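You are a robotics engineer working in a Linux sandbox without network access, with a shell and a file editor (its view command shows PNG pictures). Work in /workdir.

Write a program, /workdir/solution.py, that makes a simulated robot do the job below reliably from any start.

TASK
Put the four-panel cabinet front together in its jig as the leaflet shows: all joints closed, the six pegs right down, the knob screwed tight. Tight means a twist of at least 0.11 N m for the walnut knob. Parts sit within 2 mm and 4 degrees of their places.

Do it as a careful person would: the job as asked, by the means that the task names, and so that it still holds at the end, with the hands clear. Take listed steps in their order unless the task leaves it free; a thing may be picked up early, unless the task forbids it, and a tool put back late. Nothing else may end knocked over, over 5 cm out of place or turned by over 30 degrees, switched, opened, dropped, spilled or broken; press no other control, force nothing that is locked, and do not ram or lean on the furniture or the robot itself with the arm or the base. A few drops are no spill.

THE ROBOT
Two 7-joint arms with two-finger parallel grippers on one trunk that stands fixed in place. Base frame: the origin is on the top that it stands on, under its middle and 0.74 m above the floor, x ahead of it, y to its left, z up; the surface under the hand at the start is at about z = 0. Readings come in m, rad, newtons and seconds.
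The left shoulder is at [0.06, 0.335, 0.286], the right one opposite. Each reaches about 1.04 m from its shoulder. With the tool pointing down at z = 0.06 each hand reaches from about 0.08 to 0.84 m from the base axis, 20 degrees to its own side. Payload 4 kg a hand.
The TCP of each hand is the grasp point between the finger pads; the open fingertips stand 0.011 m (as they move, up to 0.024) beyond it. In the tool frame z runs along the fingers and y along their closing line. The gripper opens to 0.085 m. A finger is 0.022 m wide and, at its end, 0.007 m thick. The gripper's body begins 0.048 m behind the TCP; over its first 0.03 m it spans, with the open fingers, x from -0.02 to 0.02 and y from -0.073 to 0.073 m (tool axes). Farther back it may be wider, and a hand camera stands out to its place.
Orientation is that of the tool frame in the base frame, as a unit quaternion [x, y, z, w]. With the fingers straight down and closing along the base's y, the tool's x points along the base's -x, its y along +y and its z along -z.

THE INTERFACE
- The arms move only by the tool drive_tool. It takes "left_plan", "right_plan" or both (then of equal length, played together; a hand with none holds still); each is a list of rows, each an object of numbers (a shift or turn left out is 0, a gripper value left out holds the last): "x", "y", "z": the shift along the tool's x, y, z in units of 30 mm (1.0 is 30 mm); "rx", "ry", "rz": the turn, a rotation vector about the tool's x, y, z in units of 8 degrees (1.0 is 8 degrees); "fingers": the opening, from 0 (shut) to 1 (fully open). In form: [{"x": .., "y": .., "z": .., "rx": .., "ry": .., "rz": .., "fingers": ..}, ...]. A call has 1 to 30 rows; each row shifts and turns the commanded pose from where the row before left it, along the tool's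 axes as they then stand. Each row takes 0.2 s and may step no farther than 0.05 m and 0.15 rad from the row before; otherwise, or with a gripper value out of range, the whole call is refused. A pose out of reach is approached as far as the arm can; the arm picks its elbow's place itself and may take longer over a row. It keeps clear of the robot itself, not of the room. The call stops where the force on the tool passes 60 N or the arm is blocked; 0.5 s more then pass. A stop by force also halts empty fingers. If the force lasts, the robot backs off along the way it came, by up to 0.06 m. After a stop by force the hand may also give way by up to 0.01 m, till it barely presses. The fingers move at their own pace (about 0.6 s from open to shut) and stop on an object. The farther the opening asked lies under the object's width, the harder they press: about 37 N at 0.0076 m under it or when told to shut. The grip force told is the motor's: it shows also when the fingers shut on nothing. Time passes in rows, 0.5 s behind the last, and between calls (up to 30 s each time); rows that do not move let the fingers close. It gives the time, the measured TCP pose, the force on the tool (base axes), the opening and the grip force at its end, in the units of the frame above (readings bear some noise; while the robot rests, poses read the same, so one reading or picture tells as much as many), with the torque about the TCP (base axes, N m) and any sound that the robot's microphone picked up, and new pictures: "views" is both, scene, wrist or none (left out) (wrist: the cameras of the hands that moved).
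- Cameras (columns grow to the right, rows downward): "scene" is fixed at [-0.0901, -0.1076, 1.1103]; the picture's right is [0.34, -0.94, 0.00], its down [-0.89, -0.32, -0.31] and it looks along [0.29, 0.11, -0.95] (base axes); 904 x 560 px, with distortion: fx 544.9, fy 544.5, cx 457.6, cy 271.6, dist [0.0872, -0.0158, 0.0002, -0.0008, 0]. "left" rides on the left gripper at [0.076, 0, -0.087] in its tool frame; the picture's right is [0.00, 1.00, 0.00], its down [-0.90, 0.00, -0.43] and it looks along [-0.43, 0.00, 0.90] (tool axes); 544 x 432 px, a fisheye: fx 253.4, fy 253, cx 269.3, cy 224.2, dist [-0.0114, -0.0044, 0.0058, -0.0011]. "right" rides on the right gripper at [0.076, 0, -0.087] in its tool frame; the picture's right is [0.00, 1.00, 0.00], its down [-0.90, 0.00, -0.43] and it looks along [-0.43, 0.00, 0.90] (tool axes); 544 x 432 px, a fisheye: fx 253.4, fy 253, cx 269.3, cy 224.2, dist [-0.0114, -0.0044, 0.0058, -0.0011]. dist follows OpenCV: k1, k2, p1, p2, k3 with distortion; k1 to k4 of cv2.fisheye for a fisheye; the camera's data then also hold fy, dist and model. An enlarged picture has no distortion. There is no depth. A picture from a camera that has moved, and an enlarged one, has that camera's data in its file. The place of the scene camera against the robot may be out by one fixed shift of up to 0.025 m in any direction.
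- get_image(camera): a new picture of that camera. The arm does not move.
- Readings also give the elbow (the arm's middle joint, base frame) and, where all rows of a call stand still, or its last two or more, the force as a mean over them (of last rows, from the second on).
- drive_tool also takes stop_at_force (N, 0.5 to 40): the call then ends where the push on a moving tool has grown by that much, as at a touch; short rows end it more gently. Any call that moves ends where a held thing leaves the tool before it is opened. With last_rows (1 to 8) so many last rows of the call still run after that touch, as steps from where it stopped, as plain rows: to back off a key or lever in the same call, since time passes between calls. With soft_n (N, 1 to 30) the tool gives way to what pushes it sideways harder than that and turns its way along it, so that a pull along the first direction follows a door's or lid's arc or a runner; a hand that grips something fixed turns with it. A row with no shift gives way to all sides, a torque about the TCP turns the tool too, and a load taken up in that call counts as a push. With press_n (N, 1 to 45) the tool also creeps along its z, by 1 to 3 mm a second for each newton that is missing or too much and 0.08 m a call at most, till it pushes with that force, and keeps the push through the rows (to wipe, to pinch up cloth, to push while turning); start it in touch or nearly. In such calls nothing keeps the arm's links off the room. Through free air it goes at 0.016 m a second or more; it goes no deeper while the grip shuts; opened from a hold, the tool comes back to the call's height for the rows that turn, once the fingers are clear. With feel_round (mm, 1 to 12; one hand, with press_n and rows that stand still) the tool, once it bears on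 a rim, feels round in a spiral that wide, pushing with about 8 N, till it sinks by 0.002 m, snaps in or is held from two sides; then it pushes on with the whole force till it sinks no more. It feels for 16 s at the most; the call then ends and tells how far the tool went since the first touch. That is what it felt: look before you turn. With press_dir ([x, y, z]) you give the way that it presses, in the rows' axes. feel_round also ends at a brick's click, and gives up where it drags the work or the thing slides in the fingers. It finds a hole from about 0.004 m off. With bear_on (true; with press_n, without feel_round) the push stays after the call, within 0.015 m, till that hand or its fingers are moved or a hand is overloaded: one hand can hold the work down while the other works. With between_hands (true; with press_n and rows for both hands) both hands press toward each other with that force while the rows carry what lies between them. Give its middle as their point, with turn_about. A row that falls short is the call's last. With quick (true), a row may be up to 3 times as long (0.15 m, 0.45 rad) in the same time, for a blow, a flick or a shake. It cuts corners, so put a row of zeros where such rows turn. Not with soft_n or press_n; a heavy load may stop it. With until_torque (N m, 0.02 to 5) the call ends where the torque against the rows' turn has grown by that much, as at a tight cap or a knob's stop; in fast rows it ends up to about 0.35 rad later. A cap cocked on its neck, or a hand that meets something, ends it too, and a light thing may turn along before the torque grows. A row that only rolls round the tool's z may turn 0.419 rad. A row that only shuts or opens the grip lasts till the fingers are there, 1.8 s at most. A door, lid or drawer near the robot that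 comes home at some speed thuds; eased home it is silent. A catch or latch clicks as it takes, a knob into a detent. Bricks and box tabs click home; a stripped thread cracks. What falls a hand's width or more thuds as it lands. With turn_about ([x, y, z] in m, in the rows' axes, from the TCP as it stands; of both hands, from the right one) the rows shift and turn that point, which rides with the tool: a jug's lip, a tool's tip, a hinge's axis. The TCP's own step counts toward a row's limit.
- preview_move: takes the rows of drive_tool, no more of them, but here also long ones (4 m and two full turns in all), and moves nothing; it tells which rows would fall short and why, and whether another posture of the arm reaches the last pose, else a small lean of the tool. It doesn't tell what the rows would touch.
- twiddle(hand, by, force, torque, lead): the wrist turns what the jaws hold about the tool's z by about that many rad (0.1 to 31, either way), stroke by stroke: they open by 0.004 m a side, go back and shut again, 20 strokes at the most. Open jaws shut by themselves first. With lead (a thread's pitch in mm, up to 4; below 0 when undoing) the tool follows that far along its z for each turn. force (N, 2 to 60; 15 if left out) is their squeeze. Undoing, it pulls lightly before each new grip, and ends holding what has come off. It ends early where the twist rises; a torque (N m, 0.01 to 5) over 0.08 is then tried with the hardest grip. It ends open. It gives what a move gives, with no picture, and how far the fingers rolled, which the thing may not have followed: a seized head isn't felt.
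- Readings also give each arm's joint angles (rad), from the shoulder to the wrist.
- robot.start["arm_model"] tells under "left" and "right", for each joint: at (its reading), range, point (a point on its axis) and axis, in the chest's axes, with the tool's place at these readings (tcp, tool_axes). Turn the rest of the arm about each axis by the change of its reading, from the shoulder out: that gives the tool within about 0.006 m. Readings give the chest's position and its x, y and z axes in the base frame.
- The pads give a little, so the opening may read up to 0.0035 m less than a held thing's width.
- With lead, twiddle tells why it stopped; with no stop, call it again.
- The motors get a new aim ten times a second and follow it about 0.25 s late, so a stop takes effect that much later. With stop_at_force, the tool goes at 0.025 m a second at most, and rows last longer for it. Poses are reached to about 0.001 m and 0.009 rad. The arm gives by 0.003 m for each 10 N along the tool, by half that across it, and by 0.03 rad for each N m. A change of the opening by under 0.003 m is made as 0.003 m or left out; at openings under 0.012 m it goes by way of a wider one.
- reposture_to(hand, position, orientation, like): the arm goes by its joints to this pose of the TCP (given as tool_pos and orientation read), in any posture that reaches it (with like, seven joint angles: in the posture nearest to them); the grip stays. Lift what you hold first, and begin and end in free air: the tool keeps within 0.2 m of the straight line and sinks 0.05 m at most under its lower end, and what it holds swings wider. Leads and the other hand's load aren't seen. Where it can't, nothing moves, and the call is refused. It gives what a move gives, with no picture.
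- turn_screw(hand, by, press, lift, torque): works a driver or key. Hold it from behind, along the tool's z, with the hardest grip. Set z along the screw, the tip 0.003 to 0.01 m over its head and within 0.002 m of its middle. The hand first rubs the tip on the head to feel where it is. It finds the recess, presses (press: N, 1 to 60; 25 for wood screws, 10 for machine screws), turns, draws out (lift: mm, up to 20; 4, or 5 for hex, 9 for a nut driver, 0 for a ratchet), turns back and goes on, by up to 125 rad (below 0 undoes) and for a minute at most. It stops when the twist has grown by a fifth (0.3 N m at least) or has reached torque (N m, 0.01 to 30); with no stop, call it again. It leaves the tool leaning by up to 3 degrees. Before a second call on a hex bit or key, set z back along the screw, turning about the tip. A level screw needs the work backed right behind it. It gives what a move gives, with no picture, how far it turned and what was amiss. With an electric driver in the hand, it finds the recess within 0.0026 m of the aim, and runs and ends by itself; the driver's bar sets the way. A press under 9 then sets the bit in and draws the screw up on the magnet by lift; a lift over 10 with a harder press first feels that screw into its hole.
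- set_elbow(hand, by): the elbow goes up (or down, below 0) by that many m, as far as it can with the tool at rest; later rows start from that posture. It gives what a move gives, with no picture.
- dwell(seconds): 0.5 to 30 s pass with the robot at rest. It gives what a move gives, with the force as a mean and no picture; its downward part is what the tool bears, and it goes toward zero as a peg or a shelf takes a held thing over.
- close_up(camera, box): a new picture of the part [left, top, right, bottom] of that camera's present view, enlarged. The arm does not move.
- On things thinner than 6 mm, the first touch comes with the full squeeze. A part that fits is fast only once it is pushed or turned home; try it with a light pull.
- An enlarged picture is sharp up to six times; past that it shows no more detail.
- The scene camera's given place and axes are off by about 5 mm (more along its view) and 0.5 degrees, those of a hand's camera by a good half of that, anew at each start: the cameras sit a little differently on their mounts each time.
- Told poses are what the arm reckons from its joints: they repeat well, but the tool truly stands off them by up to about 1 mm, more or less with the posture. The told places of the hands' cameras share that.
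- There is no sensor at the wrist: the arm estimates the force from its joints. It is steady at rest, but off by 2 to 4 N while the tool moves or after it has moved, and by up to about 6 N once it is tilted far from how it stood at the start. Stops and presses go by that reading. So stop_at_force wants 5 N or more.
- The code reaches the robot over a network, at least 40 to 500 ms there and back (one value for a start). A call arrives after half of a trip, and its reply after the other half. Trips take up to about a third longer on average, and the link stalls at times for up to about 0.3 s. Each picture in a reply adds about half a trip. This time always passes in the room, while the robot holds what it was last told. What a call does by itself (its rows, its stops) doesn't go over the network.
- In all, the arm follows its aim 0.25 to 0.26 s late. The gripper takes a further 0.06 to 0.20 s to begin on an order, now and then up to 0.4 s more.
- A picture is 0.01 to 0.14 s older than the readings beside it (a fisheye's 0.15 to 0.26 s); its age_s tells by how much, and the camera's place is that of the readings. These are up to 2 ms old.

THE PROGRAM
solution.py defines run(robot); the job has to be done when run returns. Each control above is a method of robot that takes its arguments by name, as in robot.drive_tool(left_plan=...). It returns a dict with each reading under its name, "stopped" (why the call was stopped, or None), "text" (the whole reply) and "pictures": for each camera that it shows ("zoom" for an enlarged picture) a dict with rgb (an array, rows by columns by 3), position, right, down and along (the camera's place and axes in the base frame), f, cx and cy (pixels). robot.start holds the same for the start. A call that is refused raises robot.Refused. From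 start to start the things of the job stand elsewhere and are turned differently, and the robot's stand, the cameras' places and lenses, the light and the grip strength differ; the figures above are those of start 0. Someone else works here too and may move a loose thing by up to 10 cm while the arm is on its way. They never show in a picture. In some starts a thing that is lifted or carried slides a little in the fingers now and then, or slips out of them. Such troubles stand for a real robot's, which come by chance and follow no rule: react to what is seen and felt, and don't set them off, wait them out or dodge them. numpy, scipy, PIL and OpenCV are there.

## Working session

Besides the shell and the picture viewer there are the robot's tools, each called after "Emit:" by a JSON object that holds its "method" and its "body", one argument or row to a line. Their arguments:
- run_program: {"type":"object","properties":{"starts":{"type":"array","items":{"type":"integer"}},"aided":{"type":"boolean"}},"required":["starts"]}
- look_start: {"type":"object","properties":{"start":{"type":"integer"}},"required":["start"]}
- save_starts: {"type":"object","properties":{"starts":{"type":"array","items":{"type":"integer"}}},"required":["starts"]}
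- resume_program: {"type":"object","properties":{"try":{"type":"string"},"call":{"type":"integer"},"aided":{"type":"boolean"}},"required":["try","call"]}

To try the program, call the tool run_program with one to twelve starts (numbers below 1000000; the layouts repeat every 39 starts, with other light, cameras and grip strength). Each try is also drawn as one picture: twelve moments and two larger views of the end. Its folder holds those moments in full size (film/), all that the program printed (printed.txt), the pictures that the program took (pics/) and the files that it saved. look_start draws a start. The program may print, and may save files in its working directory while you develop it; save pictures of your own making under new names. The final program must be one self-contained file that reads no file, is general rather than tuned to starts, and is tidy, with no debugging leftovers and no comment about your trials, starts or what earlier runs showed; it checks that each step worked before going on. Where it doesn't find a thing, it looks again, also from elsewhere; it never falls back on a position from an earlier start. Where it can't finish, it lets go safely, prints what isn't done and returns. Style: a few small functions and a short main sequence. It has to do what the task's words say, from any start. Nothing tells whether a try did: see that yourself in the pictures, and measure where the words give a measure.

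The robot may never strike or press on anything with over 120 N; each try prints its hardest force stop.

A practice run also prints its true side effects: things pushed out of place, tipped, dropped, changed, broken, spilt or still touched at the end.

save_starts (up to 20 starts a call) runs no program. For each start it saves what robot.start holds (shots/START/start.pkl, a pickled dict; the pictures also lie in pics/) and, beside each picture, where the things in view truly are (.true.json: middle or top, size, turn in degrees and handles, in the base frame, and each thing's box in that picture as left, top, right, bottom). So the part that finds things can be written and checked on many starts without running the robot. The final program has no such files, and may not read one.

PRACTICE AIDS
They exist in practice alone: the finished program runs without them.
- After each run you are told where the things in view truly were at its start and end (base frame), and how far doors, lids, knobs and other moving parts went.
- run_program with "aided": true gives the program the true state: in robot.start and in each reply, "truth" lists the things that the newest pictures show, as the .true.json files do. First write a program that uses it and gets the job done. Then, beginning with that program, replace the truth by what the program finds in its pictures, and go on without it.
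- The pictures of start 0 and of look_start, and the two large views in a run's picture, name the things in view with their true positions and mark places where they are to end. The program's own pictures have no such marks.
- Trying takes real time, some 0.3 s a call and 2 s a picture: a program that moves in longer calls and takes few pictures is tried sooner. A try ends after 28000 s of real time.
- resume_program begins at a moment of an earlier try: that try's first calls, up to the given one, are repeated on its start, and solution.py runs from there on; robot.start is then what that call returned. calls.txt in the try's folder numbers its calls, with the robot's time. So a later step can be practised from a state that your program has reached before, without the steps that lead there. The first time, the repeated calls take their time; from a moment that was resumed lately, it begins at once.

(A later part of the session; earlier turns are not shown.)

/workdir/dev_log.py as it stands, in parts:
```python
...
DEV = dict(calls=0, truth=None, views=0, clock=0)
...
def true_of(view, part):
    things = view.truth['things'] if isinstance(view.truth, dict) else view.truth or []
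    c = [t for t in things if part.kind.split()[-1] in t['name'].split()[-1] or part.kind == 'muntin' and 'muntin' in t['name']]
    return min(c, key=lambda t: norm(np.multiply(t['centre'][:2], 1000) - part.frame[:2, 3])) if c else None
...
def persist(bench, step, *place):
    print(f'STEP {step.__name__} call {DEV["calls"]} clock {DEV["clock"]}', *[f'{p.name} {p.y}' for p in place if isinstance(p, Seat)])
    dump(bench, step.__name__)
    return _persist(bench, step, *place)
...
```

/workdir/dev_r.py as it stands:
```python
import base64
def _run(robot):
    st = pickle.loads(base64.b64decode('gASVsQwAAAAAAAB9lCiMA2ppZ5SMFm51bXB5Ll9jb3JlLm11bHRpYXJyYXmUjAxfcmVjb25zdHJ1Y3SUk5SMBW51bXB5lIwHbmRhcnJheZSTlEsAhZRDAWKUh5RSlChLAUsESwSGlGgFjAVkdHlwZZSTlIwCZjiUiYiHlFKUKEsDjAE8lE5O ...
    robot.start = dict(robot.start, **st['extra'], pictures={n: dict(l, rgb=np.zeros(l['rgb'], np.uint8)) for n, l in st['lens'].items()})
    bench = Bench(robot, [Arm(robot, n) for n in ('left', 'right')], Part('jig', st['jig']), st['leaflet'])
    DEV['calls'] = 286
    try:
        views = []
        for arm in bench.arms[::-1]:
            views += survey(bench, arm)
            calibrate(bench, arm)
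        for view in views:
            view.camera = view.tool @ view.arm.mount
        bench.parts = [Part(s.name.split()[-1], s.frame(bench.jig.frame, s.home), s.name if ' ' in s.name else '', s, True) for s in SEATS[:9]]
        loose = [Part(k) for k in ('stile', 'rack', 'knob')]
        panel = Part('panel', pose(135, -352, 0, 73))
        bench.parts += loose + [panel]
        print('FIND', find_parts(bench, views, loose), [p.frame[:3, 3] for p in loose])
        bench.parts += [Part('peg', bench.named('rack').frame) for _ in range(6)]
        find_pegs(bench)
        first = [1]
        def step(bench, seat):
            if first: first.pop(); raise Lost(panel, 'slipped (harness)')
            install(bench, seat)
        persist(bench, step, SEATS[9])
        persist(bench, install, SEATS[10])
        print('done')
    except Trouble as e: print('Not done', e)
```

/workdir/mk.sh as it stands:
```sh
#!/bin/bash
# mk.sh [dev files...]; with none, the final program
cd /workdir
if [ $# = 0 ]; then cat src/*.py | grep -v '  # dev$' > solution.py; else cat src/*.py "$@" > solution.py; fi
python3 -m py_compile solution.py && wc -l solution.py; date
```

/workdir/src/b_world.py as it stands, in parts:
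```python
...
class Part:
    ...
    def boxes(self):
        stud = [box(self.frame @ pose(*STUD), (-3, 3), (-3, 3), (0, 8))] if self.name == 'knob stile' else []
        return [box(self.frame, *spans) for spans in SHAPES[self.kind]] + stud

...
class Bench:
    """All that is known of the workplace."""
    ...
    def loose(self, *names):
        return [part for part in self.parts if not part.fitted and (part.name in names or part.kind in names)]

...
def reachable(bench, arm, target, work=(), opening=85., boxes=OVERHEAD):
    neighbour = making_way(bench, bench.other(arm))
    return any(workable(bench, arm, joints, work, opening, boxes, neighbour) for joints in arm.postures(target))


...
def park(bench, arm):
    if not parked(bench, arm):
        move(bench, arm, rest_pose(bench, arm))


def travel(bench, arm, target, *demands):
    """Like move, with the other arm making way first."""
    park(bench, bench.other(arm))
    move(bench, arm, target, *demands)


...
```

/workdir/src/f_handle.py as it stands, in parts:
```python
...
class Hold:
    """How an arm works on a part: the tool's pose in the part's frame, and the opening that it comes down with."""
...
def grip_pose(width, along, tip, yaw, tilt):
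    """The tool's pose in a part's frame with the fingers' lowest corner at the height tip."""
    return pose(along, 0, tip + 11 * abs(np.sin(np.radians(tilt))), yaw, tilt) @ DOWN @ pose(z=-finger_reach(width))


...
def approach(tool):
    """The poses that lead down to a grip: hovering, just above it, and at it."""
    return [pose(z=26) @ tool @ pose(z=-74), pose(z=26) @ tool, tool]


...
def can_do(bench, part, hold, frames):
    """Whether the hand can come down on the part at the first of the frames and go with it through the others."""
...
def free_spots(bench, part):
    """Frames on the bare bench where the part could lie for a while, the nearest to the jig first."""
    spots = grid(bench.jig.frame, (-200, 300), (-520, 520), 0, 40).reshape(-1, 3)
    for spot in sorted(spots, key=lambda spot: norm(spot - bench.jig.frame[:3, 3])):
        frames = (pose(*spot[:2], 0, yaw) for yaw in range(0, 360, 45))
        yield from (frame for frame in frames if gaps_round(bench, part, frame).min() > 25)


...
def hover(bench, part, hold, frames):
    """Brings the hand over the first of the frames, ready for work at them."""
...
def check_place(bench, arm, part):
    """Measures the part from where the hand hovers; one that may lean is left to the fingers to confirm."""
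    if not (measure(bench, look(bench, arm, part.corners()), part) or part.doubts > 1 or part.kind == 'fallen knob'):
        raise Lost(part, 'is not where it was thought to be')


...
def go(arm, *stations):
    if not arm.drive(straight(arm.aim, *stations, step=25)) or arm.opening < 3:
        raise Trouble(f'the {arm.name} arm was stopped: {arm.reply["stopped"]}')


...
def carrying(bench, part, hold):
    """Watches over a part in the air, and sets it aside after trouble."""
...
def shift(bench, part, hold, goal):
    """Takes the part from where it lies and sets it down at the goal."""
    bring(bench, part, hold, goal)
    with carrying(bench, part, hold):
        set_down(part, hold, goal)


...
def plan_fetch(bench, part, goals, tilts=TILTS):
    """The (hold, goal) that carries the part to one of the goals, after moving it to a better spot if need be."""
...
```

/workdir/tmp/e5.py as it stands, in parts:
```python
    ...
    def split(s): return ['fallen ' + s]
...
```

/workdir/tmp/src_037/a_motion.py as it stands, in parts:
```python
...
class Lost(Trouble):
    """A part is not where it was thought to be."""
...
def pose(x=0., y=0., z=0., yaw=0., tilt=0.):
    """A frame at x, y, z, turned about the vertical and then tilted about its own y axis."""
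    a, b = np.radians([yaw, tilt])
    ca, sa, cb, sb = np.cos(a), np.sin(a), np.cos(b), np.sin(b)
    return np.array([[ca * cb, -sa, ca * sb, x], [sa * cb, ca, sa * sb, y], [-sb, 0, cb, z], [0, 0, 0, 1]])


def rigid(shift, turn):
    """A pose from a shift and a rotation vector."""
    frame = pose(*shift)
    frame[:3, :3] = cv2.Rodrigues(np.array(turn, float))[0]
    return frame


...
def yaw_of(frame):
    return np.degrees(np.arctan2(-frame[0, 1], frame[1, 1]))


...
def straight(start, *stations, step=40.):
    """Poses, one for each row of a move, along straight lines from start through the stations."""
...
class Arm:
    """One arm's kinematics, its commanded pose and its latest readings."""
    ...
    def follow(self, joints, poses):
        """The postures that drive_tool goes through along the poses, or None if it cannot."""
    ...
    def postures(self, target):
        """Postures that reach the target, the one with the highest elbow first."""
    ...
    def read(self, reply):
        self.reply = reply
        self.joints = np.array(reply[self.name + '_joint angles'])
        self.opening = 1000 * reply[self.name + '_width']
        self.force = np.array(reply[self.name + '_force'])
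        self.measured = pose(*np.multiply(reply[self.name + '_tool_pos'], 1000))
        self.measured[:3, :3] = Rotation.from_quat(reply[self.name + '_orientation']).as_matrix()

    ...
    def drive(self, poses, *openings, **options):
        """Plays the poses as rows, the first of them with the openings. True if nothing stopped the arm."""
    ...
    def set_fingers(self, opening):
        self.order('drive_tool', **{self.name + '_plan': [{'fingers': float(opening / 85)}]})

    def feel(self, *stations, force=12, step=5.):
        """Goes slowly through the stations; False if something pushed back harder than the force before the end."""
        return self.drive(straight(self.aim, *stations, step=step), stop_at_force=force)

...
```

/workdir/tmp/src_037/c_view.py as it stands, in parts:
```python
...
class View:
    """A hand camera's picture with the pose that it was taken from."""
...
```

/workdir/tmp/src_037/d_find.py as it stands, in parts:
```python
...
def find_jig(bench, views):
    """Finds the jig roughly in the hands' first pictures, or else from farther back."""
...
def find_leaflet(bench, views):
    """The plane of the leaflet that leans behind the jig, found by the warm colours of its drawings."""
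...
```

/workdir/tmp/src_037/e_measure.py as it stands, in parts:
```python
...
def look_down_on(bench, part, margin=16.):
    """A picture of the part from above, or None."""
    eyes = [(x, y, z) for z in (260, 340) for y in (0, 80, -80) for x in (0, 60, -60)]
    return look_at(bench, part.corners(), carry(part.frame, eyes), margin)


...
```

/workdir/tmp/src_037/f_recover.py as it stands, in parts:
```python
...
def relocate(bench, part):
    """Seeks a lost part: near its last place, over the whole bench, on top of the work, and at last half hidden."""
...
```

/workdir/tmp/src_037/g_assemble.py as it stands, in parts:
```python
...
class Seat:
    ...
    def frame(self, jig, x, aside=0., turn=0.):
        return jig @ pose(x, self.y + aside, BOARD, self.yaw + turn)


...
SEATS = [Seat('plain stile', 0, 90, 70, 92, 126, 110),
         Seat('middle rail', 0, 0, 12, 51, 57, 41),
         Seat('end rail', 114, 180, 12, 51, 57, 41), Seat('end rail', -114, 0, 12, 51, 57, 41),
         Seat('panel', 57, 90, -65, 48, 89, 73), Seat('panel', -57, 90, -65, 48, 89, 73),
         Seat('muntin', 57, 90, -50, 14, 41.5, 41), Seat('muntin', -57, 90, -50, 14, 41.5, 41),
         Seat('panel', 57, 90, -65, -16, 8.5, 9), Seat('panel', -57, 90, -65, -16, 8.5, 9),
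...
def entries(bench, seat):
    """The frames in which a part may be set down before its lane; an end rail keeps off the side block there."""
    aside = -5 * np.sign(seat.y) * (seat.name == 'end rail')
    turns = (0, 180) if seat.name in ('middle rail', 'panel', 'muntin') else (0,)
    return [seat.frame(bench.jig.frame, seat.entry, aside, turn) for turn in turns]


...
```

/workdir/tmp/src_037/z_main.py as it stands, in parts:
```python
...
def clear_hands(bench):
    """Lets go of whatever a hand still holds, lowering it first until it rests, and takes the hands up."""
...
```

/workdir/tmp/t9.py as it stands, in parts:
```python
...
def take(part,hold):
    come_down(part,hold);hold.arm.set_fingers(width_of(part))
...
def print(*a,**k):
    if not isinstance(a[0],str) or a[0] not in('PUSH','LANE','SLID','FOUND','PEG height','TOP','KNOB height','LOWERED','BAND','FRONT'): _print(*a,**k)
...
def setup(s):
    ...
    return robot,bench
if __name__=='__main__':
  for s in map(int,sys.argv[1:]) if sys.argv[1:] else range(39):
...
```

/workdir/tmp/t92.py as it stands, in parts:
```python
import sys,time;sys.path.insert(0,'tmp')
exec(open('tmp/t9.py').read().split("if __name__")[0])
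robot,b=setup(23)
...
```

View /workdir/tmp/m1.jpg

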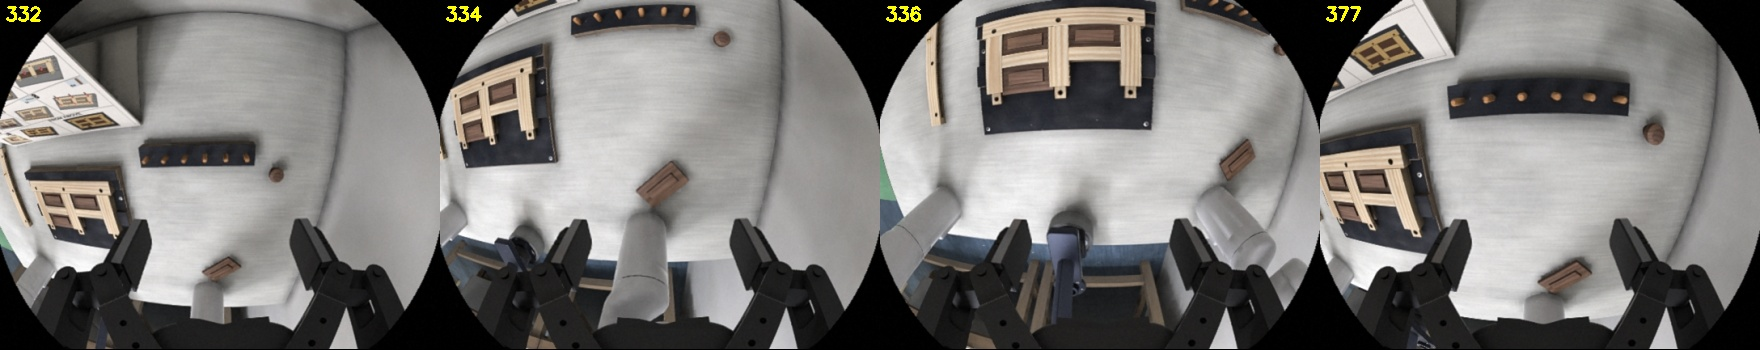

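```bash
cd /workdir && cat > dev_q.py <<'E'


def lean_it(bench, part, radial, lean, r):
    col = bench.arms[1].shoulder[:2]
    for sign, yaw in itertools.product((1, -1), (0, 180)):
        goal = pose(*col, 0, radial) @ pose(r, -sign * 16, 29 + (lean - 55) * .35) @ pose(yaw=90) @ rigid((0, 0, 0), (np.radians(lean), 0, 0))
        goal = goal @ pose(yaw=yaw)
        along = -sign * 30 * (1 if yaw == 0 else -1)
        for arm in bench.arms:
            for gy in (0, 180):
                hold = Hold(arm, grip_pose(52.5, along, 5.5, gy, 0), 62)
                tool = goal @ hold.grip
                above = pose(z=90) @ tool @ pose(z=-60)
                if not can_do(bench, part, hold, [part.frame]): continue
                ok = [q for q in arm.postures(above) if arm.follow(q, straight(above, tool @ pose(z=-40), tool, step=15))]
                if not ok or not reachable(bench, arm, above): continue
                hover(bench, part, hold, [part.frame]); check_place(bench, arm, part); take(part, hold)
                with carrying(bench, part, hold):
                    go(arm, *approach(arm.aim)[1::-1])
                    travel(bench, arm, above)
                    go(arm, tool @ pose(z=-40))
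                arm.feel(tool, force=10)
                arm.set_fingers(58)
                arm.drive(straight(arm.aim, tool @ pose(z=-40), above, step=10))
                arm.set_fingers(85)
                part.frame = pose(*goal[:2, 3], 0, yaw_of(goal))
                return True
    return False


def _run(robot):
    bench = Bench(robot, [Arm(robot, name) for name in ('left', 'right')])
    views = [View(bench, arm, robot.start['pictures'][arm.name]) for arm in bench.arms]
    bench.jig = find_jig(bench, views)
    bench.leaflet = find_leaflet(bench, views)
    persist(bench, look_round)
    # clear the place round the right column first
    for _ in range(4):
        near = [p for p in bench.parts if p.kind in ('panel', 'muntin') and norm(p.frame[:2, 3] - (130, -290)) < 130]
        if not near: break
        def away(bench, p=near[0]):
            shift(bench, p, *plan_fetch(bench, p, list(itertools.islice((s for s in free_spots(bench, p) if s[0, 3] > 300), 0, 300, 11))))
        persist(bench, away)
    part = min(bench.loose('panel'), key=lambda p: norm(p.frame[:2, 3] - (200, -200)))
    for radial, lean, r in ((35, 60, 58), (35, 66, 57), (50, 55, 58), (50, 66, 55)):
        try:
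            if not lean_it(bench, part, radial, lean, r):
                print('NO STAGING', radial, lean); continue
        except Trouble as e:
            print('STAGING TROUBLE', e); clear_hands(bench)
        relocate(bench, part)
        look_down_on(bench, part, 40)
        import types
        t = true_of(types.SimpleNamespace(truth=DEV['truth']), part)
        print('STAGED', radial, lean, r, t)
        first = [1]
        def step(bench):
            if first: first.pop(); raise Lost(part, 'is staged (harness)')
            shift(bench, part, *plan_fetch(bench, part, entries(bench, SEATS[4])))
        try:
            persist(bench, step)
            print('RECOVERED', t and t['tilt'])
        except Trouble as e:
            print('NOT RECOVERED', e); return
        if t and t['tilt'] > 25: return
E
./mk.sh dev_log.py dev_q.py && cat > tmp/t93.py <<'E'
import sys,time;sys.path.insert(0,'tmp')
exec(open('tmp/t9.py').read().split("if __name__")[0])
src=open('dev_q.py').read().split('def _run')[0];exec(src)
for radial,lean,r in ((35, 60, 58), (35, 66, 57), (50, 55, 58), (50, 66, 55),(0,60,58)):
    robot,b=setup(23)
    p=min(b.loose('panel'), key=lambda p: norm(p.frame[:2, 3] - (300, -200)))
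    b.parts=[q for q in b.parts if q is p or q.kind in('rack','peg','knob') or q.name=='knob stile']
    for a in b.arms: park(b,a)
    try: print(radial,lean,lean_it(b,p,radial,lean,r),p.frame[:3,3])
    except Exception as e: print(radial,lean,'EXC',repr(e))
E
python3 tmp/t93.py
```

```text
1991 solution.py
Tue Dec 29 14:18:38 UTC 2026
35 60 True [ 116.66 -309.76    0.  ]
35 66 True [ 115.84 -310.34    0.  ]
50 55 True [ 109.51 -295.78    0.  ]
50 66 True [ 107.58 -298.08    0.  ]
0 60 True [ 117.97 -345.92    0.  ]
```

Emit:
{"method": "run_program", "body": {
  "starts": [1037,1040,1043],
  "aided": true
}}

```text
start 1037: the program ran to its end; ended at 581 s after 237 calls; force stops 0; side effects: none; picture: runs/040_start1037/film.png
truly, at the start (base frame, m): plain stile middle [0.37, 0.207, 0.01], turned -6.0 degrees; knob stile middle [0.397, 0.285, 0.014], turned 1.0 degrees; end rail middle [0.225, 0.413, 0.01], turned -8.0 degrees; double-grooved rail middle [0.651, 0.356, 0.01], turned -52.0 degrees; end rail middle [0.375, 0.487, 0.01], turned 58.0 degrees; muntin bar middle [0.408, -0.265, 0.01], turned -93.0 degrees; raised panel middle [0.343, -0.24, 0.01], turned -81.0 degrees; raised panel middle [0.162, -0.236, 0.01], turned -121.0 degrees; muntin bar middle [0.534, -0.477, 0.01], turned 155.0 degrees; raised panel middle [0.333, -0.366, 0.01], turned -103.0 degrees; raised panel middle [0.206, -0.37, 0.01], turned -94.0 degrees; draw peg middle [0.484, -0.229, 0.029], turned -89.0 degrees; draw peg middle [0.485, -0.264, 0.029], turned -89.0 degrees; draw peg middle [0.485, -0.299, 0.029], turned -89.0 degrees; draw peg middle [0.486, -0.334, 0.029], turned -89.0 degrees; draw peg middle [0.487, -0.369, 0.029], turned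 -89.0 degrees
truly, at the end (base frame, m): plain stile middle [0.37, 0.207, 0.01], turned -6.0 degrees; knob stile middle [0.397, 0.285, 0.014], turned 1.0 degrees; end rail middle [0.225, 0.413, 0.01], turned -8.0 degrees; double-grooved rail middle [0.651, 0.356, 0.01], turned -52.0 degrees; end rail middle [0.375, 0.487, 0.01], turned 58.0 degrees; muntin bar middle [0.408, -0.265, 0.01], turned -93.0 degrees; raised panel middle [0.246, 0.06, 0.022], turned -90.0 degrees; raised panel middle [0.312, 0.361, 0.01], turned 180.0 degrees; muntin bar middle [0.534, -0.477, 0.01], turned 155.0 degrees; raised panel middle [0.333, -0.366, 0.01], turned -103.0 degrees; raised panel middle [0.309, -0.52, 0.01], turned -135.0 degrees; walnut knob middle [0.449, -0.466, 0.014], turned 155.0 degrees; leaflet middle [0.632, -0.002, 0.133], turned -89.0 degrees; drilled peg block middle [0.486, -0.316, 0.012], turned -89.0 degrees

start 1040: the program ran to its end; ended at 616 s after 250 calls; force stops 0; side effects: none; picture: runs/040_start1040/film.png
truly, at the start (base frame, m): plain stile middle [0.119, 0.175, 0.01], turned 11.0 degrees; knob stile middle [0.319, 0.286, 0.014], turned -2.0 degrees; end rail middle [0.175, 0.417, 0.01], turned -83.0 degrees; double-grooved rail middle [0.53, 0.424, 0.01], turned -56.0 degrees; end rail middle [0.259, 0.353, 0.01], turned 97.0 degrees; muntin bar middle [0.599, -0.355, 0.01], turned 54.0 degrees; raised panel middle [0.371, -0.234, 0.01], turned -90.0 degrees; raised panel middle [0.121, -0.106, 0.01], turned -124.0 degrees; muntin bar middle [0.266, -0.421, 0.01], turned -53.0 degrees; raised panel middle [0.368, -0.36, 0.01], turned -89.0 degrees; raised panel middle [0.191, -0.263, 0.01], turned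 -122.0 degrees; draw peg middle [0.456, -0.199, 0.029], turned -86.0 degrees; draw peg middle [0.458, -0.234, 0.029], turned -86.0 degrees; draw peg middle [0.46, -0.269, 0.029], turned -86.0 degrees; draw peg middle [0.462, -0.304, 0.029], turned -86.0 degrees; draw peg middle [0.465, -0.339, 0.029], turned -86.0 degrees
truly, at the end (base frame, m): plain stile middle [0.119, 0.175, 0.01], turned 11.0 degrees; knob stile middle [0.319, 0.286, 0.014], turned -2.0 degrees; end rail middle [0.175, 0.417, 0.01], turned -83.0 degrees; double-grooved rail middle [0.53, 0.424, 0.01], turned -56.0 degrees; end rail middle [0.259, 0.353, 0.01], turned 97.0 degrees; muntin bar middle [0.599, -0.355, 0.01], turned 54.0 degrees; raised panel middle [0.371, -0.234, 0.01], turned -90.0 degrees; raised panel middle [0.246, 0.058, 0.022], turned -90.0 degrees; muntin bar middle [0.266, -0.421, 0.01], turned -53.0 degrees; raised panel middle [0.368, -0.36, 0.01], turned -89.0 degrees; raised panel middle [0.511, -0.518, 0.01], turned -90.0 degrees; draw peg middle [0.456, -0.199, 0.029], turned -86.0 degrees; draw peg middle [0.458, -0.234, 0.029], turned -86.0 degrees; draw peg middle [0.46, -0.269, 0.029], turned -86.0 degrees; draw peg middle [0.462, -0.304, 0.029], turned -86.0 degrees; draw peg middle [0.465, -0.339, 0.029], turned -86.0 degrees

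start 1043: the program ran to its end; ended at 534 s after 241 calls; force stops 0; side effects: none; picture: runs/040_start1043/film.png
truly, at the start (base frame, m): plain stile middle [0.317, 0.296, 0.01], turned 2.0 degrees; knob stile middle [0.354, 0.371, 0.014], turned 4.0 degrees; end rail middle [0.37, 0.587, 0.01], turned -90.0 degrees; double-grooved rail middle [0.519, 0.496, 0.01], turned -167.0 degrees; end rail middle [0.261, 0.49, 0.01], turned 90.0 degrees; muntin bar middle [0.462, -0.382, 0.01], turned -38.0 degrees; raised panel middle [0.395, -0.144, 0.01], turned -106.0 degrees; raised panel middle [0.177, -0.124, 0.01], turned -83.0 degrees; muntin bar middle [0.156, -0.239, 0.01], turned 58.0 degrees; raised panel middle [0.288, -0.148, 0.01], turned -108.0 degrees; raised panel middle [0.261, -0.283, 0.01], turned -92.0 degrees; draw peg middle [0.506, -0.103, 0.029], turned -74.0 degrees; draw peg middle [0.515, -0.136, 0.029], turned -74.0 degrees; draw peg middle [0.525, -0.17, 0.029], turned -74.0 degrees; draw peg middle [0.535, -0.204, 0.029], turned -74.0 degrees; draw peg middle [0.544, -0.237, 0.029], turned -74.0 degrees
truly, at the end (base frame, m): plain stile middle [0.317, 0.296, 0.01], turned 2.0 degrees; knob stile middle [0.354, 0.371, 0.014], turned 4.0 degrees; end rail middle [0.37, 0.587, 0.01], turned -90.0 degrees; double-grooved rail middle [0.519, 0.496, 0.01], turned -167.0 degrees; end rail middle [0.261, 0.49, 0.01], turned 90.0 degrees; muntin bar middle [0.462, -0.382, 0.01], turned -38.0 degrees; raised panel middle [0.395, -0.144, 0.01], turned -106.0 degrees; raised panel middle [0.246, 0.16, 0.022], turned -90.0 degrees; muntin bar middle [0.431, -0.258, 0.01], turned 0.0 degrees; raised panel middle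 [0.288, -0.148, 0.01], turned -108.0 degrees; raised panel middle [0.263, -0.283, 0.01], turned -92.0 degrees; draw peg middle [0.506, -0.103, 0.029], turned -74.0 degrees; draw peg middle [0.515, -0.136, 0.029], turned -74.0 degrees; draw peg middle [0.525, -0.17, 0.029], turned -74.0 degrees; draw peg middle [0.535, -0.204, 0.029], turned -74.0 degrees; draw peg middle [0.544, -0.237, 0.029], turned -74.0 degrees
```

```bash
cd /workdir && for s in 1037 1040 1043; do echo == $s; grep -n -E 'STAG|RECOVER|trying again|Traceback|Error|SET RIGHT|END' runs/040_start$s/printed.txt | cut -c1-330; done
```

```text
== 1037
100:STAGED 35 60 58 {'name': 'raised panel', 'centre': [0.129, -0.299, 0.01], 'size': [0.093, 0.053, 0.019], 'yaw': -65.0, 'tilt': 0, 'foot_top_z': [0.0, 0.019]}
102:the panel is staged (harness); trying again
121:the panel had to be drawn clear; trying again
140:RECOVERED 0
159:STAGED 35 66 57 {'name': 'raised panel', 'centre': [0.126, -0.299, 0.01], 'size': [0.093, 0.053, 0.019], 'yaw': -61.0, 'tilt': 0, 'foot_top_z': [0.0, 0.019]}
161:the panel is staged (harness); trying again
179:the panel had to be drawn clear; trying again
198:RECOVERED 0
216:STAGED 50 55 58 {'name': 'raised panel', 'centre': [0.116, -0.283, 0.01], 'size': [0.093, 0.053, 0.019], 'yaw': -42.0, 'tilt': 0, 'foot_top_z': [0.0, 0.019]}
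218:the panel is staged (harness); trying again
235:the panel had to be drawn clear; trying again
254:RECOVERED 0
264:STAGING TROUBLE the panel slipped out of the fingers
270:STAGED 50 66 55 {'name': 'raised panel', 'centre': [0.164, 0.026, 0.01], 'size': [0.093, 0.053, 0.019], 'yaw': -42.0, 'tilt': 0, 'foot_top_z': [0.0, 0.019]}
272:the panel is staged (harness); trying again
290:RECOVERED 0
291:END clock 580.5 calls 237 cpu 55.639128223
== 1040
90:STAGED 35 60 58 {'name': 'raised panel', 'centre': [0.155, -0.372, 0.01], 'size': [0.093, 0.053, 0.019], 'yaw': -52.0, 'tilt': 0, 'foot_top_z': [0.0, 0.019]}
92:the panel is staged (harness); trying again
106:the panel had to be drawn clear; trying again
126:RECOVERED 0
144:STAGED 35 66 57 {'name': 'raised panel', 'centre': [0.127, -0.296, 0.01], 'size': [0.093, 0.053, 0.019], 'yaw': -62.0, 'tilt': 0, 'foot_top_z': [0.0, 0.019]}
146:the panel is staged (harness); trying again
165:the panel had to be drawn clear; trying again
184:RECOVERED 0
204:STAGED 50 55 58 {'name': 'raised panel', 'centre': [0.114, -0.282, 0.01], 'size': [0.093, 0.053, 0.019], 'yaw': -53.0, 'tilt': 0, 'foot_top_z': [0.0, 0.019]}
206:the panel is staged (harness); trying again
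224:the panel had to be drawn clear; trying again
243:RECOVERED 0
262:STAGED 50 66 55 {'name': 'raised panel', 'centre': [0.119, -0.282, 0.01], 'size': [0.093, 0.053, 0.019], 'yaw': -49.0, 'tilt': 0, 'foot_top_z': [0.0, 0.019]}
264:the panel is staged (harness); trying again
281:the panel had to be drawn clear; trying again
301:RECOVERED 0
302:END clock 615.5 calls 250 cpu 56.446462567
== 1043
69:the muntin slipped out of the fingers; trying again
107:STAGED 35 60 58 {'name': 'raised panel', 'centre': [0.127, -0.295, 0.01], 'size': [0.093, 0.053, 0.019], 'yaw': -63.0, 'tilt': 0, 'foot_top_z': [0.0, 0.019]}
109:the panel is staged (harness); trying again
128:the panel had to be drawn clear; trying again
130:the right arm was stopped on its way: stopped in row 8 (right hand): the arm was blocked (upper arm on something outside); the commanded pose is now the measured one; trying again
143:RECOVERED 0
161:STAGED 35 66 57 {'name': 'raised panel', 'centre': [0.127, -0.3, 0.01], 'size': [0.093, 0.053, 0.019], 'yaw': -63.0, 'tilt': 0, 'foot_top_z': [0.0, 0.019]}
163:the panel is staged (harness); trying again
184:the panel had to be drawn clear; trying again
186:the right arm was stopped on its way: stopped in row 8 (right hand): the arm was blocked (upper arm on something outside); the commanded pose is now the measured one; trying again
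199:RECOVERED 0
208:STAGING TROUBLE the panel slipped out of the fingers
214:STAGED 50 55 58 {'name': 'raised panel', 'centre': [0.247, 0.075, 0.022], 'size': [0.093, 0.053, 0.019], 'yaw': 68.0, 'tilt': 0, 'foot_top_z': [0.012, 0.031]}
216:the panel is staged (harness); trying again
234:RECOVERED 0
255:STAGED 50 66 55 {'name': 'raised panel', 'centre': [0.117, -0.283, 0.01], 'size': [0.093, 0.053, 0.019], 'yaw': 130.0, 'tilt': 0, 'foot_top_z': [0.0, 0.019]}
257:the panel is staged (harness); trying again
260:the right arm was stopped on its way: stopped in row 1 (right hand): the arm was blocked (upper arm on something outside); the commanded pose is now the measured one; trying again
268:the panel had to be drawn clear; trying again
271:the right arm refused an order: it found no way there; nothing moved; trying again
285:RECOVERED 0
286:END clock 534.0 calls 241 cpu 50.593009028
```

```bash
cd /workdir && sed -n '109,143p;257,285p' runs/040_start1043/printed.txt | cut -c1-230; grep -l -r 'blocked' runs/03[4-7]*/printed.txt runs/02*/printed.txt runs/03[0-3]*/printed.txt | head -20
```

```text
the panel is staged (harness); trying again
    91  177.8 l move      park      n25 to [380. 560. 400.] err [ 0.6  0.1 -0.3] [-0. -6. -3.] dq 0.03 w 85.1 F [0.6 1.4 0.4] 
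    92  186.2 r REPOSTURE [ 0.03 -0.3   0.01  1.9  -0.    1.11  0.01] -> [-0.3  -0.46  0.01  2.36  0.    1.24  2.4 ] got [-0.3  -0.46  0.    2.36  0.    1.24  2.4 ] 
    93  186.9 r move      travel    n 1 to [ 167.1 -363.   253. ] err [-0.   -0.61  0.5 ] [2. 8. 4.] dq 0.01 w 85.1 F [ 1.1 -0.6 -1.6] 
  VIEW 31 call 94 look/look_at/relocate/recover/persist/persist
    95  190.2 r REPOSTURE [-0.3  -0.45  0.01  2.35  0.    1.25  2.41] -> [-0.31 -0.49  0.01  2.07  0.    1.57  2.41] got [-0.25 -0.5   0.03  2.08  0.01  1.57  2.37] 
    96  204.6 r REPOSTURE [-0.25 -0.5   0.03  2.08  0.01  1.57  2.37] -> [ 0.82 -0.21  0.    2.19  0.    1.16 -2.38] got [ 0.74 -0.21 -0.05  2.19 -0.01  1.16 -2.36] 
    97  206.4 r REPOSTURE [ 0.74 -0.21 -0.05  2.19 -0.01  1.16 -2.36] -> [ 0.82 -0.05  0.    2.41  0.    0.78 -2.38] got [ 0.73 -0.04 -0.08  2.4  -0.01  0.78 -2.37] 
    98  207.2 r move      travel    n 1 to [ 197.9 -182.7  173. ] err [ 0.2   0.73 -0.1 ] [-0. -0.  3.] dq 0.00 w 85.1 F [ 1.1 -1.3  0.1] 
  VIEW 32 call 99 look/look_at/look_down_on/recover/persist/persist
  MEASURE v32 panel  True moved [ 1.63 -0.86] 1.4 jig [-182.88 -397.08] 117.5 | raised panel off [0.63 0.14] -179.6 z [0.0, 0.019] tilt 0
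FACE 0.6425042
   100  215.0 r move      travel    n18 to [ 177.2 -269.2  127.6] err [-0.64 -0.32  0.23] [ 2.  4. -4.] dq 0.04 w 85.1 F [-0.5  0.5  0.6] 
  VIEW 33 call 101 look/drag/plan_fetch/step/persist/persist
  MEASURE v33 panel  True moved [-0.29 -1.39] 0.0 jig [-183.17 -398.47] 117.5 | raised panel off [ 0.34 -1.25] -179.6 z [0.0, 0.019] tilt 0
   102  216.6 r fingers 0.0 err [-0.89  0.01 -0.06] w 0.0 F [-0.8 -0.2  0.1] 
   103  221.7 r feel      drag      n22 to [ 134.7 -292.4   37.9] err [-0.    0.34  6.51] [ 2.  2. -4.] dq 0.02 w 0.0 F [-1.4  1.   2.1] stopped in row 22 (right hand): the force on the tool change
   104  226.3 r drag      plan_fetc n20 to [ 134.7 -172.1   44.4] err [-0.7 -2.4 -0.2] [-8. -0.  1.] dq 0.01 w 0.0 F [-0.2 -3.9 13.8] 
   105  228.3 r let_go    drag      n 4 to [ 176.4 -152.4  126.7] err [-0.21  0.82 -2.98] [ 6. -7.  1.] dq 0.02 w 85.1 F [-1.6 -1.5 -0.5] 
the panel had to be drawn clear; trying again
   106  232.4 r move      travel    n 9 to [  89.5 -240.8  253. ] err [33.07  4.75 12.4 ] [  11.  178. -136.] dq 0.49 w 85.1 F [0.7 0.2 0.8] stopped in row 8 (right hand): the arm was blocked (upper ar
the right arm was stopped on its way: stopped in row 8 (right hand): the arm was blocked (upper arm on something outside); the commanded pose is now the measured one; trying again
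   107  240.8 r REPOSTURE [ 0.69 -0.36  0.04  2.29 -0.12  1.34  0.29] -> [ 0.9   0.6  -0.98  2.24  0.62  1.12  2.85] got [ 0.87  0.62 -1.01  2.24  0.64  1.14  2.84] 
   108  241.5 r move      travel    n 1 to [ 109.3 -139.4  119.8] err [-0.48 -0.5  -0.07] [ 0. -5.  2.] dq 0.01 w 85.1 F [ 1.8 -0.2 -0.7] 
  VIEW 34 call 109 look/check_place/bring/shift/step/persist/persist
  MEASURE v34 panel  True moved [-1.84 -2.98] 0.2 jig [-184.92 -280.06] 117.7 | raised panel off [-0.21  0.17] -179.4 z [0.0, 0.019] tilt 0
   110  242.7 r come_down take      n 2 to [ 121.8 -170.2   52.7] err [-0.69  0.07 -0.9 ] [-0. -2. -3.] dq 0.01 w 63.3 F [ 0.5 -0.2 -0.1] 
   111  244.5 r feel      come_down n 6 to [ 121.8 -170.2   26.7] err [-0.59 -0.33 -0.3 ] [ 1. -3. -3.] dq 0.01 w 63.3 F [ 0.6 -0.7  1.4] 
   112  246.2 r fingers 0.0 err [-0.69 -0.23 -0.2 ] w 52.9 F [ 1.4 -0.7  1.4] 
   113  247.7 r go        bring     n 5 to [ 107.3 -142.5  119.8] err [-1.09  0.26  0.23] [ 1. -3. -3.] dq 0.02 w 52.9 F [ 1.4 -1.  -1.9] 
   116  264.0 r move      travel    n72 to [246.2 119.1 131.8] err [ 0.96 -0.08  0.43] [ 3.  1. -1.] dq 0.02 w 52.9 F [2.2 0.3 1.8] 
   117  265.4 r go        set_down  n 4 to [246.3 150.4  60.7] err [0.2  0.24 0.5 ] [4. 2. 1.] dq 0.02 w 52.9 F [0.7 0.7 0.4] 
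   118  267.1 r feel      set_down  n 5 to [246.3 150.4  38.7] err [ 0.9  -0.66  0.3 ] [-3.  0.  2.] dq 0.01 w 52.9 F [1.5 0.2 0.3] 
   119  269.1 r let_go    set_down  n 4 to [246.2 119.1 131.8] err [-0.24 -0.18 -0.07] [-2. -1.  0.] dq 0.03 w 85.1 F [2.1 0.7 1.7] 
RECOVERED 0
the panel is staged (harness); trying again
   213  474.4 l move      park      n25 to [380. 560. 400.] err [ 1.8 -0.5 -0.3] [-1. -6. -1.] dq 0.01 w 85.1 F [-0.4  1.2 -0.8] 
   214  476.7 r move      travel    n10 to [  81.9 -219.   253. ] err [ 298.4  -102.39  146.2 ] [-223. -396. 1052.] dq 0.98 w 85.1 F [1.9 0.5 1. ] stopped in row 1 (right hand): the arm was blocked (upper ar
the right arm was stopped on its way: stopped in row 1 (right hand): the arm was blocked (upper arm on something outside); the commanded pose is now the measured one; trying again
   215  483.8 r move      travel    n11 to [ 164.  -250.6  127.6] err [-1.22  1.11  0.33] [2. 0. 4.] dq 0.03 w 85.1 F [-0.1 -1.7 -0.2] 
  VIEW 51 call 216 look/drag/plan_fetch/step/persist/persist
  MEASURE v51 panel  True moved [-1.46  2.18] 1.6 jig [-191.99 -385.05] 129.7 | raised panel off [1.54 0.18] -0.4 z [0.0, 0.019] tilt 0
   217  485.6 r fingers 0.0 err [ 0.6 -0.1 -0.2] w 0.0 F [-0.1 -1.7 -0.2] 
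   218  490.7 r feel      drag      n22 to [ 124.9 -277.5   37.9] err [ 0.68 -0.77  6.41] [ 2.  3. -9.] dq 0.02 w 0.0 F [-0.9 -1.8  0.3] stopped in row 22 (right hand): the force on the tool change
   219  495.3 r drag      plan_fetc n20 to [ 125.6 -158.3   44.3] err [-1.4 -2.4 -0.3] [-10.   3.   1.] dq 0.02 w 0.0 F [ 1.  -5.7 13. ] 
   220  497.2 r let_go    drag      n 4 to [ 161.4 -130.2  126.2] err [-0.71  1.64 -3.15] [11. -7.  4.] dq 0.02 w 85.1 F [-1.   0.1 -0.6] 
the panel had to be drawn clear; trying again
   223  500.9 r REPOSTURE [ 0.99  0.62  0.13  1.96 -0.2   1.26 -0.05] -> [ 0.4  -0.07 -0.17  2.16 -0.26  1.38  0.44] got [ 0.51 -0.07 -0.07  2.16 -0.26  1.38  0.42] 
   226  503.6 r REPOSTURE [ 0.51 -0.07 -0.07  2.16 -0.26  1.38  0.42] -> [ 0.15 -0.42 -0.27  2.26 -0.29  1.44  0.67] got [ 0.17 -0.41 -0.26  2.26 -0.28  1.43  0.66] 
the right arm refused an order: it found no way there; nothing moved; trying again
   229  507.6 r move      park      n 9 to [ 380. -320.  400.] err [0.4 1.  0.1] [3. 1. 2.] dq 0.02 w 85.1 F [2.  1.  1.4] 
   231  516.0 l move      travel    n35 to [ 102.8 -142.9  124. ] err [-2.16  1.04 -0.47] [4. 3. 1.] dq 0.03 w 85.1 F [-0.2  1.2 -0.5] 
  VIEW 52 call 232 look/check_place/bring/shift/step/persist/persist
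  MEASURE v52 panel  True moved [-3.55  2.09] 1.6 jig [-194.29 -265.15] 129.7 | raised panel off [0.45 0.09] -0.4 z [0.0, 0.019] tilt 0
   233  517.2 l come_down take      n 2 to [  98.6 -141.4   50. ] err [ 0.31 -0.95 -1.07] [ 4.  3. -4.] dq 0.02 w 62.3 F [-1.1  1.8 -1.3] 
   234  519.0 l feel      come_down n 6 to [  98.6 -141.4   24. ] err [-0.19 -0.55 -0.07] [ 1.  2. -4.] dq 0.01 w 62.3 F [-1.3  1.3  0.3] 
   235  520.7 l fingers 0.0 err [-0.19 -0.35 -0.07] w 52.4 F [-1.6  2.   0.8] 
   236  522.4 l go        bring     n 5 to [  98.6 -141.4  124. ] err [0.61 0.05 0.63] [-2.  1.  1.] dq 0.01 w 52.4 F [-1.3  1.  -1.4] 
   237  528.2 l REPOSTURE [ 1.22  0.63 -0.41  1.67  0.3   0.9   2.27] -> [ 0.39  0.24 -0.49  2.29  0.19  0.65  0.55] got [ 0.39  0.24 -0.49  2.29  0.18  0.65  0.56] 
   238  529.0 l move      travel    n 1 to [246.3 131.  136. ] err [ 0.63 -0.21  0.63] [ 7. -4.  2.] dq 0.01 w 52.4 F [-0.8  0.4 -2. ] 
   239  530.3 l go        set_down  n 4 to [246.3 131.   58. ] err [ 0.03  0.49 -0.57] [-0. -3.  2.] dq 0.01 w 52.4 F [-1.3  1.  -1.1] 
   240  531.9 l feel      set_down  n 5 to [246.3 131.   36. ] err [-0.07  0.49 -0.27] [ 1. -1.  2.] dq 0.00 w 52.4 F [-1.3  0.3 -0.6] 
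   241  534.0 l let_go    set_down  n 4 to [246.3 131.  136. ] err [ 0.43  0.59 -0.17] [ 6.  3. -1.] dq 0.03 w 85.1 F [-1.1  0.4 -2. ] 
RECOVERED 0
runs/029_start655/printed.txt
```

View /workdir/runs/040_start1043/film.png

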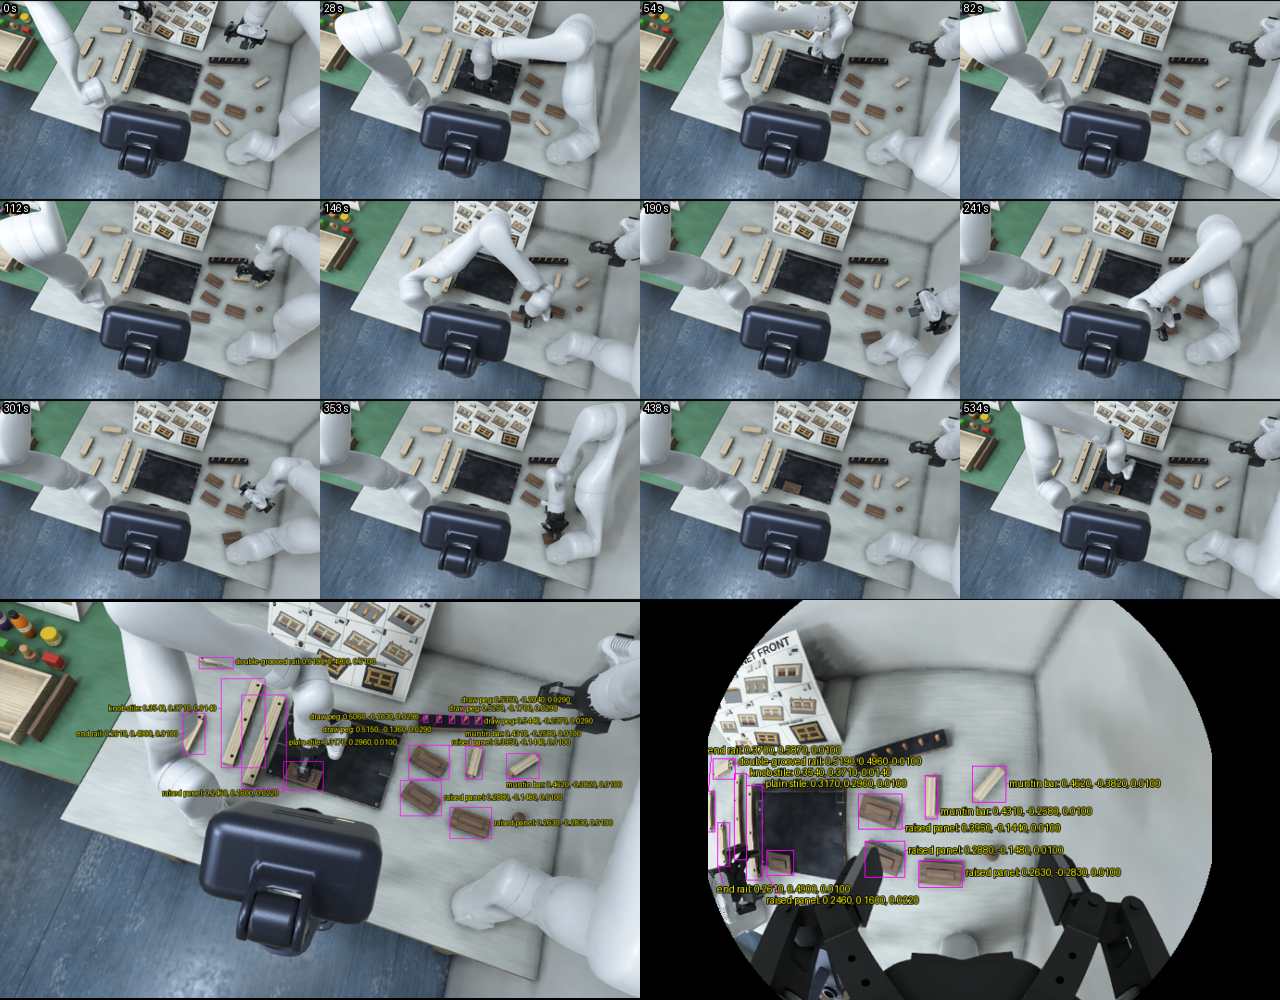

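```bash
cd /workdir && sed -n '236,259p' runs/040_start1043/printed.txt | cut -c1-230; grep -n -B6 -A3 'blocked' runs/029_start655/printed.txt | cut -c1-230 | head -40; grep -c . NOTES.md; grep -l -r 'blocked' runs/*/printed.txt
```

```text
   195  438.6 r move      park      n 1 to [ 380. -320.  400.] err [-0.1  0.2 -0.3] [ 0.  3. -4.] dq 0.01 w 85.1 F [ 2.8 -0.2 -0.1] 
   196  442.5 l REPOSTURE [ 0.48 -0.25  0.86  1.79  0.32  1.09 -0.3 ] -> [ 0.82  0.2   0.    2.29 -0.    0.65  0.75] got [0.83 0.2  0.01 2.29 0.   0.65 0.75] 
   197  443.2 l move      travel    n 1 to [246.3 129.  138. ] err [ 0.74 -0.21 -0.27] [ 1. -1. -5.] dq 0.01 w 85.1 F [-0.1  1.2  0.3] 
  VIEW 48 call 198 look/check_place/lean_it/run
  MEASURE v48 panel  True moved [ 0.36 -1.1 ] -0.3 jig [-64.63  55.9 ] 89.7 | raised panel off [-0.32 -0.09] -0.4 z [0.012, 0.031] tilt 0
   199  444.5 l come_down take      n 2 to [246.5 127.9  64. ] err [-0.79 -0.21 -0.07] [ 3. -0. -1.] dq 0.02 w 62.3 F [-1.3  0.1 -0.3] 
   200  446.3 l feel      come_down n 6 to [246.5 127.9  38. ] err [ 0.91 -0.61  0.73] [ 1. -1. -1.] dq 0.01 w 62.3 F [-0.4 -0.2 -0.9] 
   201  447.8 l fingers 0.0 err [ 0.11 -0.41  0.73] w 52.9 F [-0.9  0.6 -1. ] 
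   202  449.5 l go        lean_it   n 5 to [246.5 127.9 138. ] err [ 0.81 -0.21  1.43] [-1.  4. -1.] dq 0.03 w 52.9 F [-0.8  1.5 -1.4] 
   203  452.7 l move      travel    n13 to [ 181.  -257.2  157.8] err [-0.54  0.7  -0.12] [-3.  3. -4.] dq 0.04 w 52.9 F [-2.2 -1.  -1.5] 
   204  454.1 l go        lean_it   n 4 to [ 169.3 -271.2   59.7] err [ 0.4  -0.21  0.32] [-5. -3. -2.] dq 0.01 w 52.9 F [-1.5 -0.2 -1.6] 
   205  456.5 l feel      lean_it   n 9 to [ 145.8 -299.2   43.4] err [ 1.59  0.59 -0.01] [-4.  0. -5.] dq 0.01 w 52.4 F [1.9 2.2 0.6] 
   206  457.9 l fingers 58.0 err [1.39 0.79 0.09] w 57.5 F [-1.2 -0.5 -1.3] 
   207  461.4 l lean_it   _run      n15 to [ 181.  -257.2  157.8] err [-0.24  0.3  -0.52] [-2. -7.  2.] dq 0.01 w 57.5 F [-2.1 -1.7 -2.1] 
   208  462.6 l fingers 85.0 err [ 0.15  0.28 -0.31] w 85.1 F [-2.2 -1.8 -2.1] 
   209  465.9 l move      travel    n12 to [ 187.6 -221.9  253. ] err [-0.68  0.18  0.3 ] [ 3. -0.  3.] dq 0.01 w 85.1 F [-1.7  0.5 -1.3] 
  VIEW 49 call 210 look/look_at/relocate/run
   211  468.6 l move      travel    n 3 to [ 183.  -159.5  173. ] err [-0.34  0.05 -0.1 ] [ 3. -0.  3.] dq 0.01 w 85.1 F [-1.3  0.5 -0.6] 
  VIEW 50 call 212 look/look_at/look_down_on/run
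STAGED 50 66 55 {'name': 'raised panel', 'centre': [0.117, -0.283, 0.01], 'size': [0.093, 0.053, 0.019], 'yaw': 130.0, 'tilt': 0, 'foot_top_z': [0.0, 0.019]}
STEP step call 212 clock 468.6
the panel is staged (harness); trying again
   213  474.4 l move      park      n25 to [380. 560. 400.] err [ 1.8 -0.5 -0.3] [-1. -6. -1.] dq 0.01 w 85.1 F [-0.4  1.2 -0.8] 
   214  476.7 r move      travel    n10 to [  81.9 -219.   253. ] err [ 298.4  -102.39  146.2 ] [-223. -396. 1052.] dq 0.98 w 85.1 F [1.9 0.5 1. ] stopped in row 1 (right hand): the arm was blocked (upper ar
593-  VIEW 90 call 449 look/look_at/look_down_on/orange_patch/find_stray_peg/find_pegs/recover
594-PATCH 150 111
595-   450  881.8 r move      travel    n14 to [ 223.3 -167.3  173. ] err [ 0.75 -0.18  0.2 ] [2. 4. 0.] dq 0.04 w 85.3 F [-1.6  0.7 -0.9] 
596-  VIEW 91 call 451 look/look_at/look_down_on/orange_patch/find_stray_peg/find_pegs/recover
597-PATCH 45 217
598-RECT (259.8517150878906, -100.32649993896484) 4.9497575759887695 38.89088439941406 45.0
599:   452  886.6 r move      travel    n13 to [ 314.5 -155.   103.5] err [-3.48  1.46  0.96] [-47.  -3.  -1.] dq 0.23 w 85.3 F [-0.7  0.9 -2.6] stopped in row 13 (right hand): the arm was blocked (upper a
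600:the right arm was stopped on its way: stopped in row 13 (right hand): the arm was blocked (upper arm on something outside); the commanded pose is now the measured one; trying again
601-   454  895.9 r move      travel    n35 to [205.2 -45.7 103.5] err [-0.32 -0.3  -0.74] [-4. -9. -3.] dq 0.02 w 85.3 F [1.1 1.8 1.4] 
602-  VIEW 92 call 455 look/check_place/bring/bring/bring_over/set_peg/drive_peg
603-  MEASURE v92 fallen peg  True moved [-1.67  1.16] -0.6 jig [ -52.58 -201.53] 134.6 | draw peg off [-157.82  -87.17] -166.6 z [0.014, 0.056] tilt 0
29
runs/006_start0/printed.txt
runs/029_start655/printed.txt
runs/040_start1043/printed.txt
```

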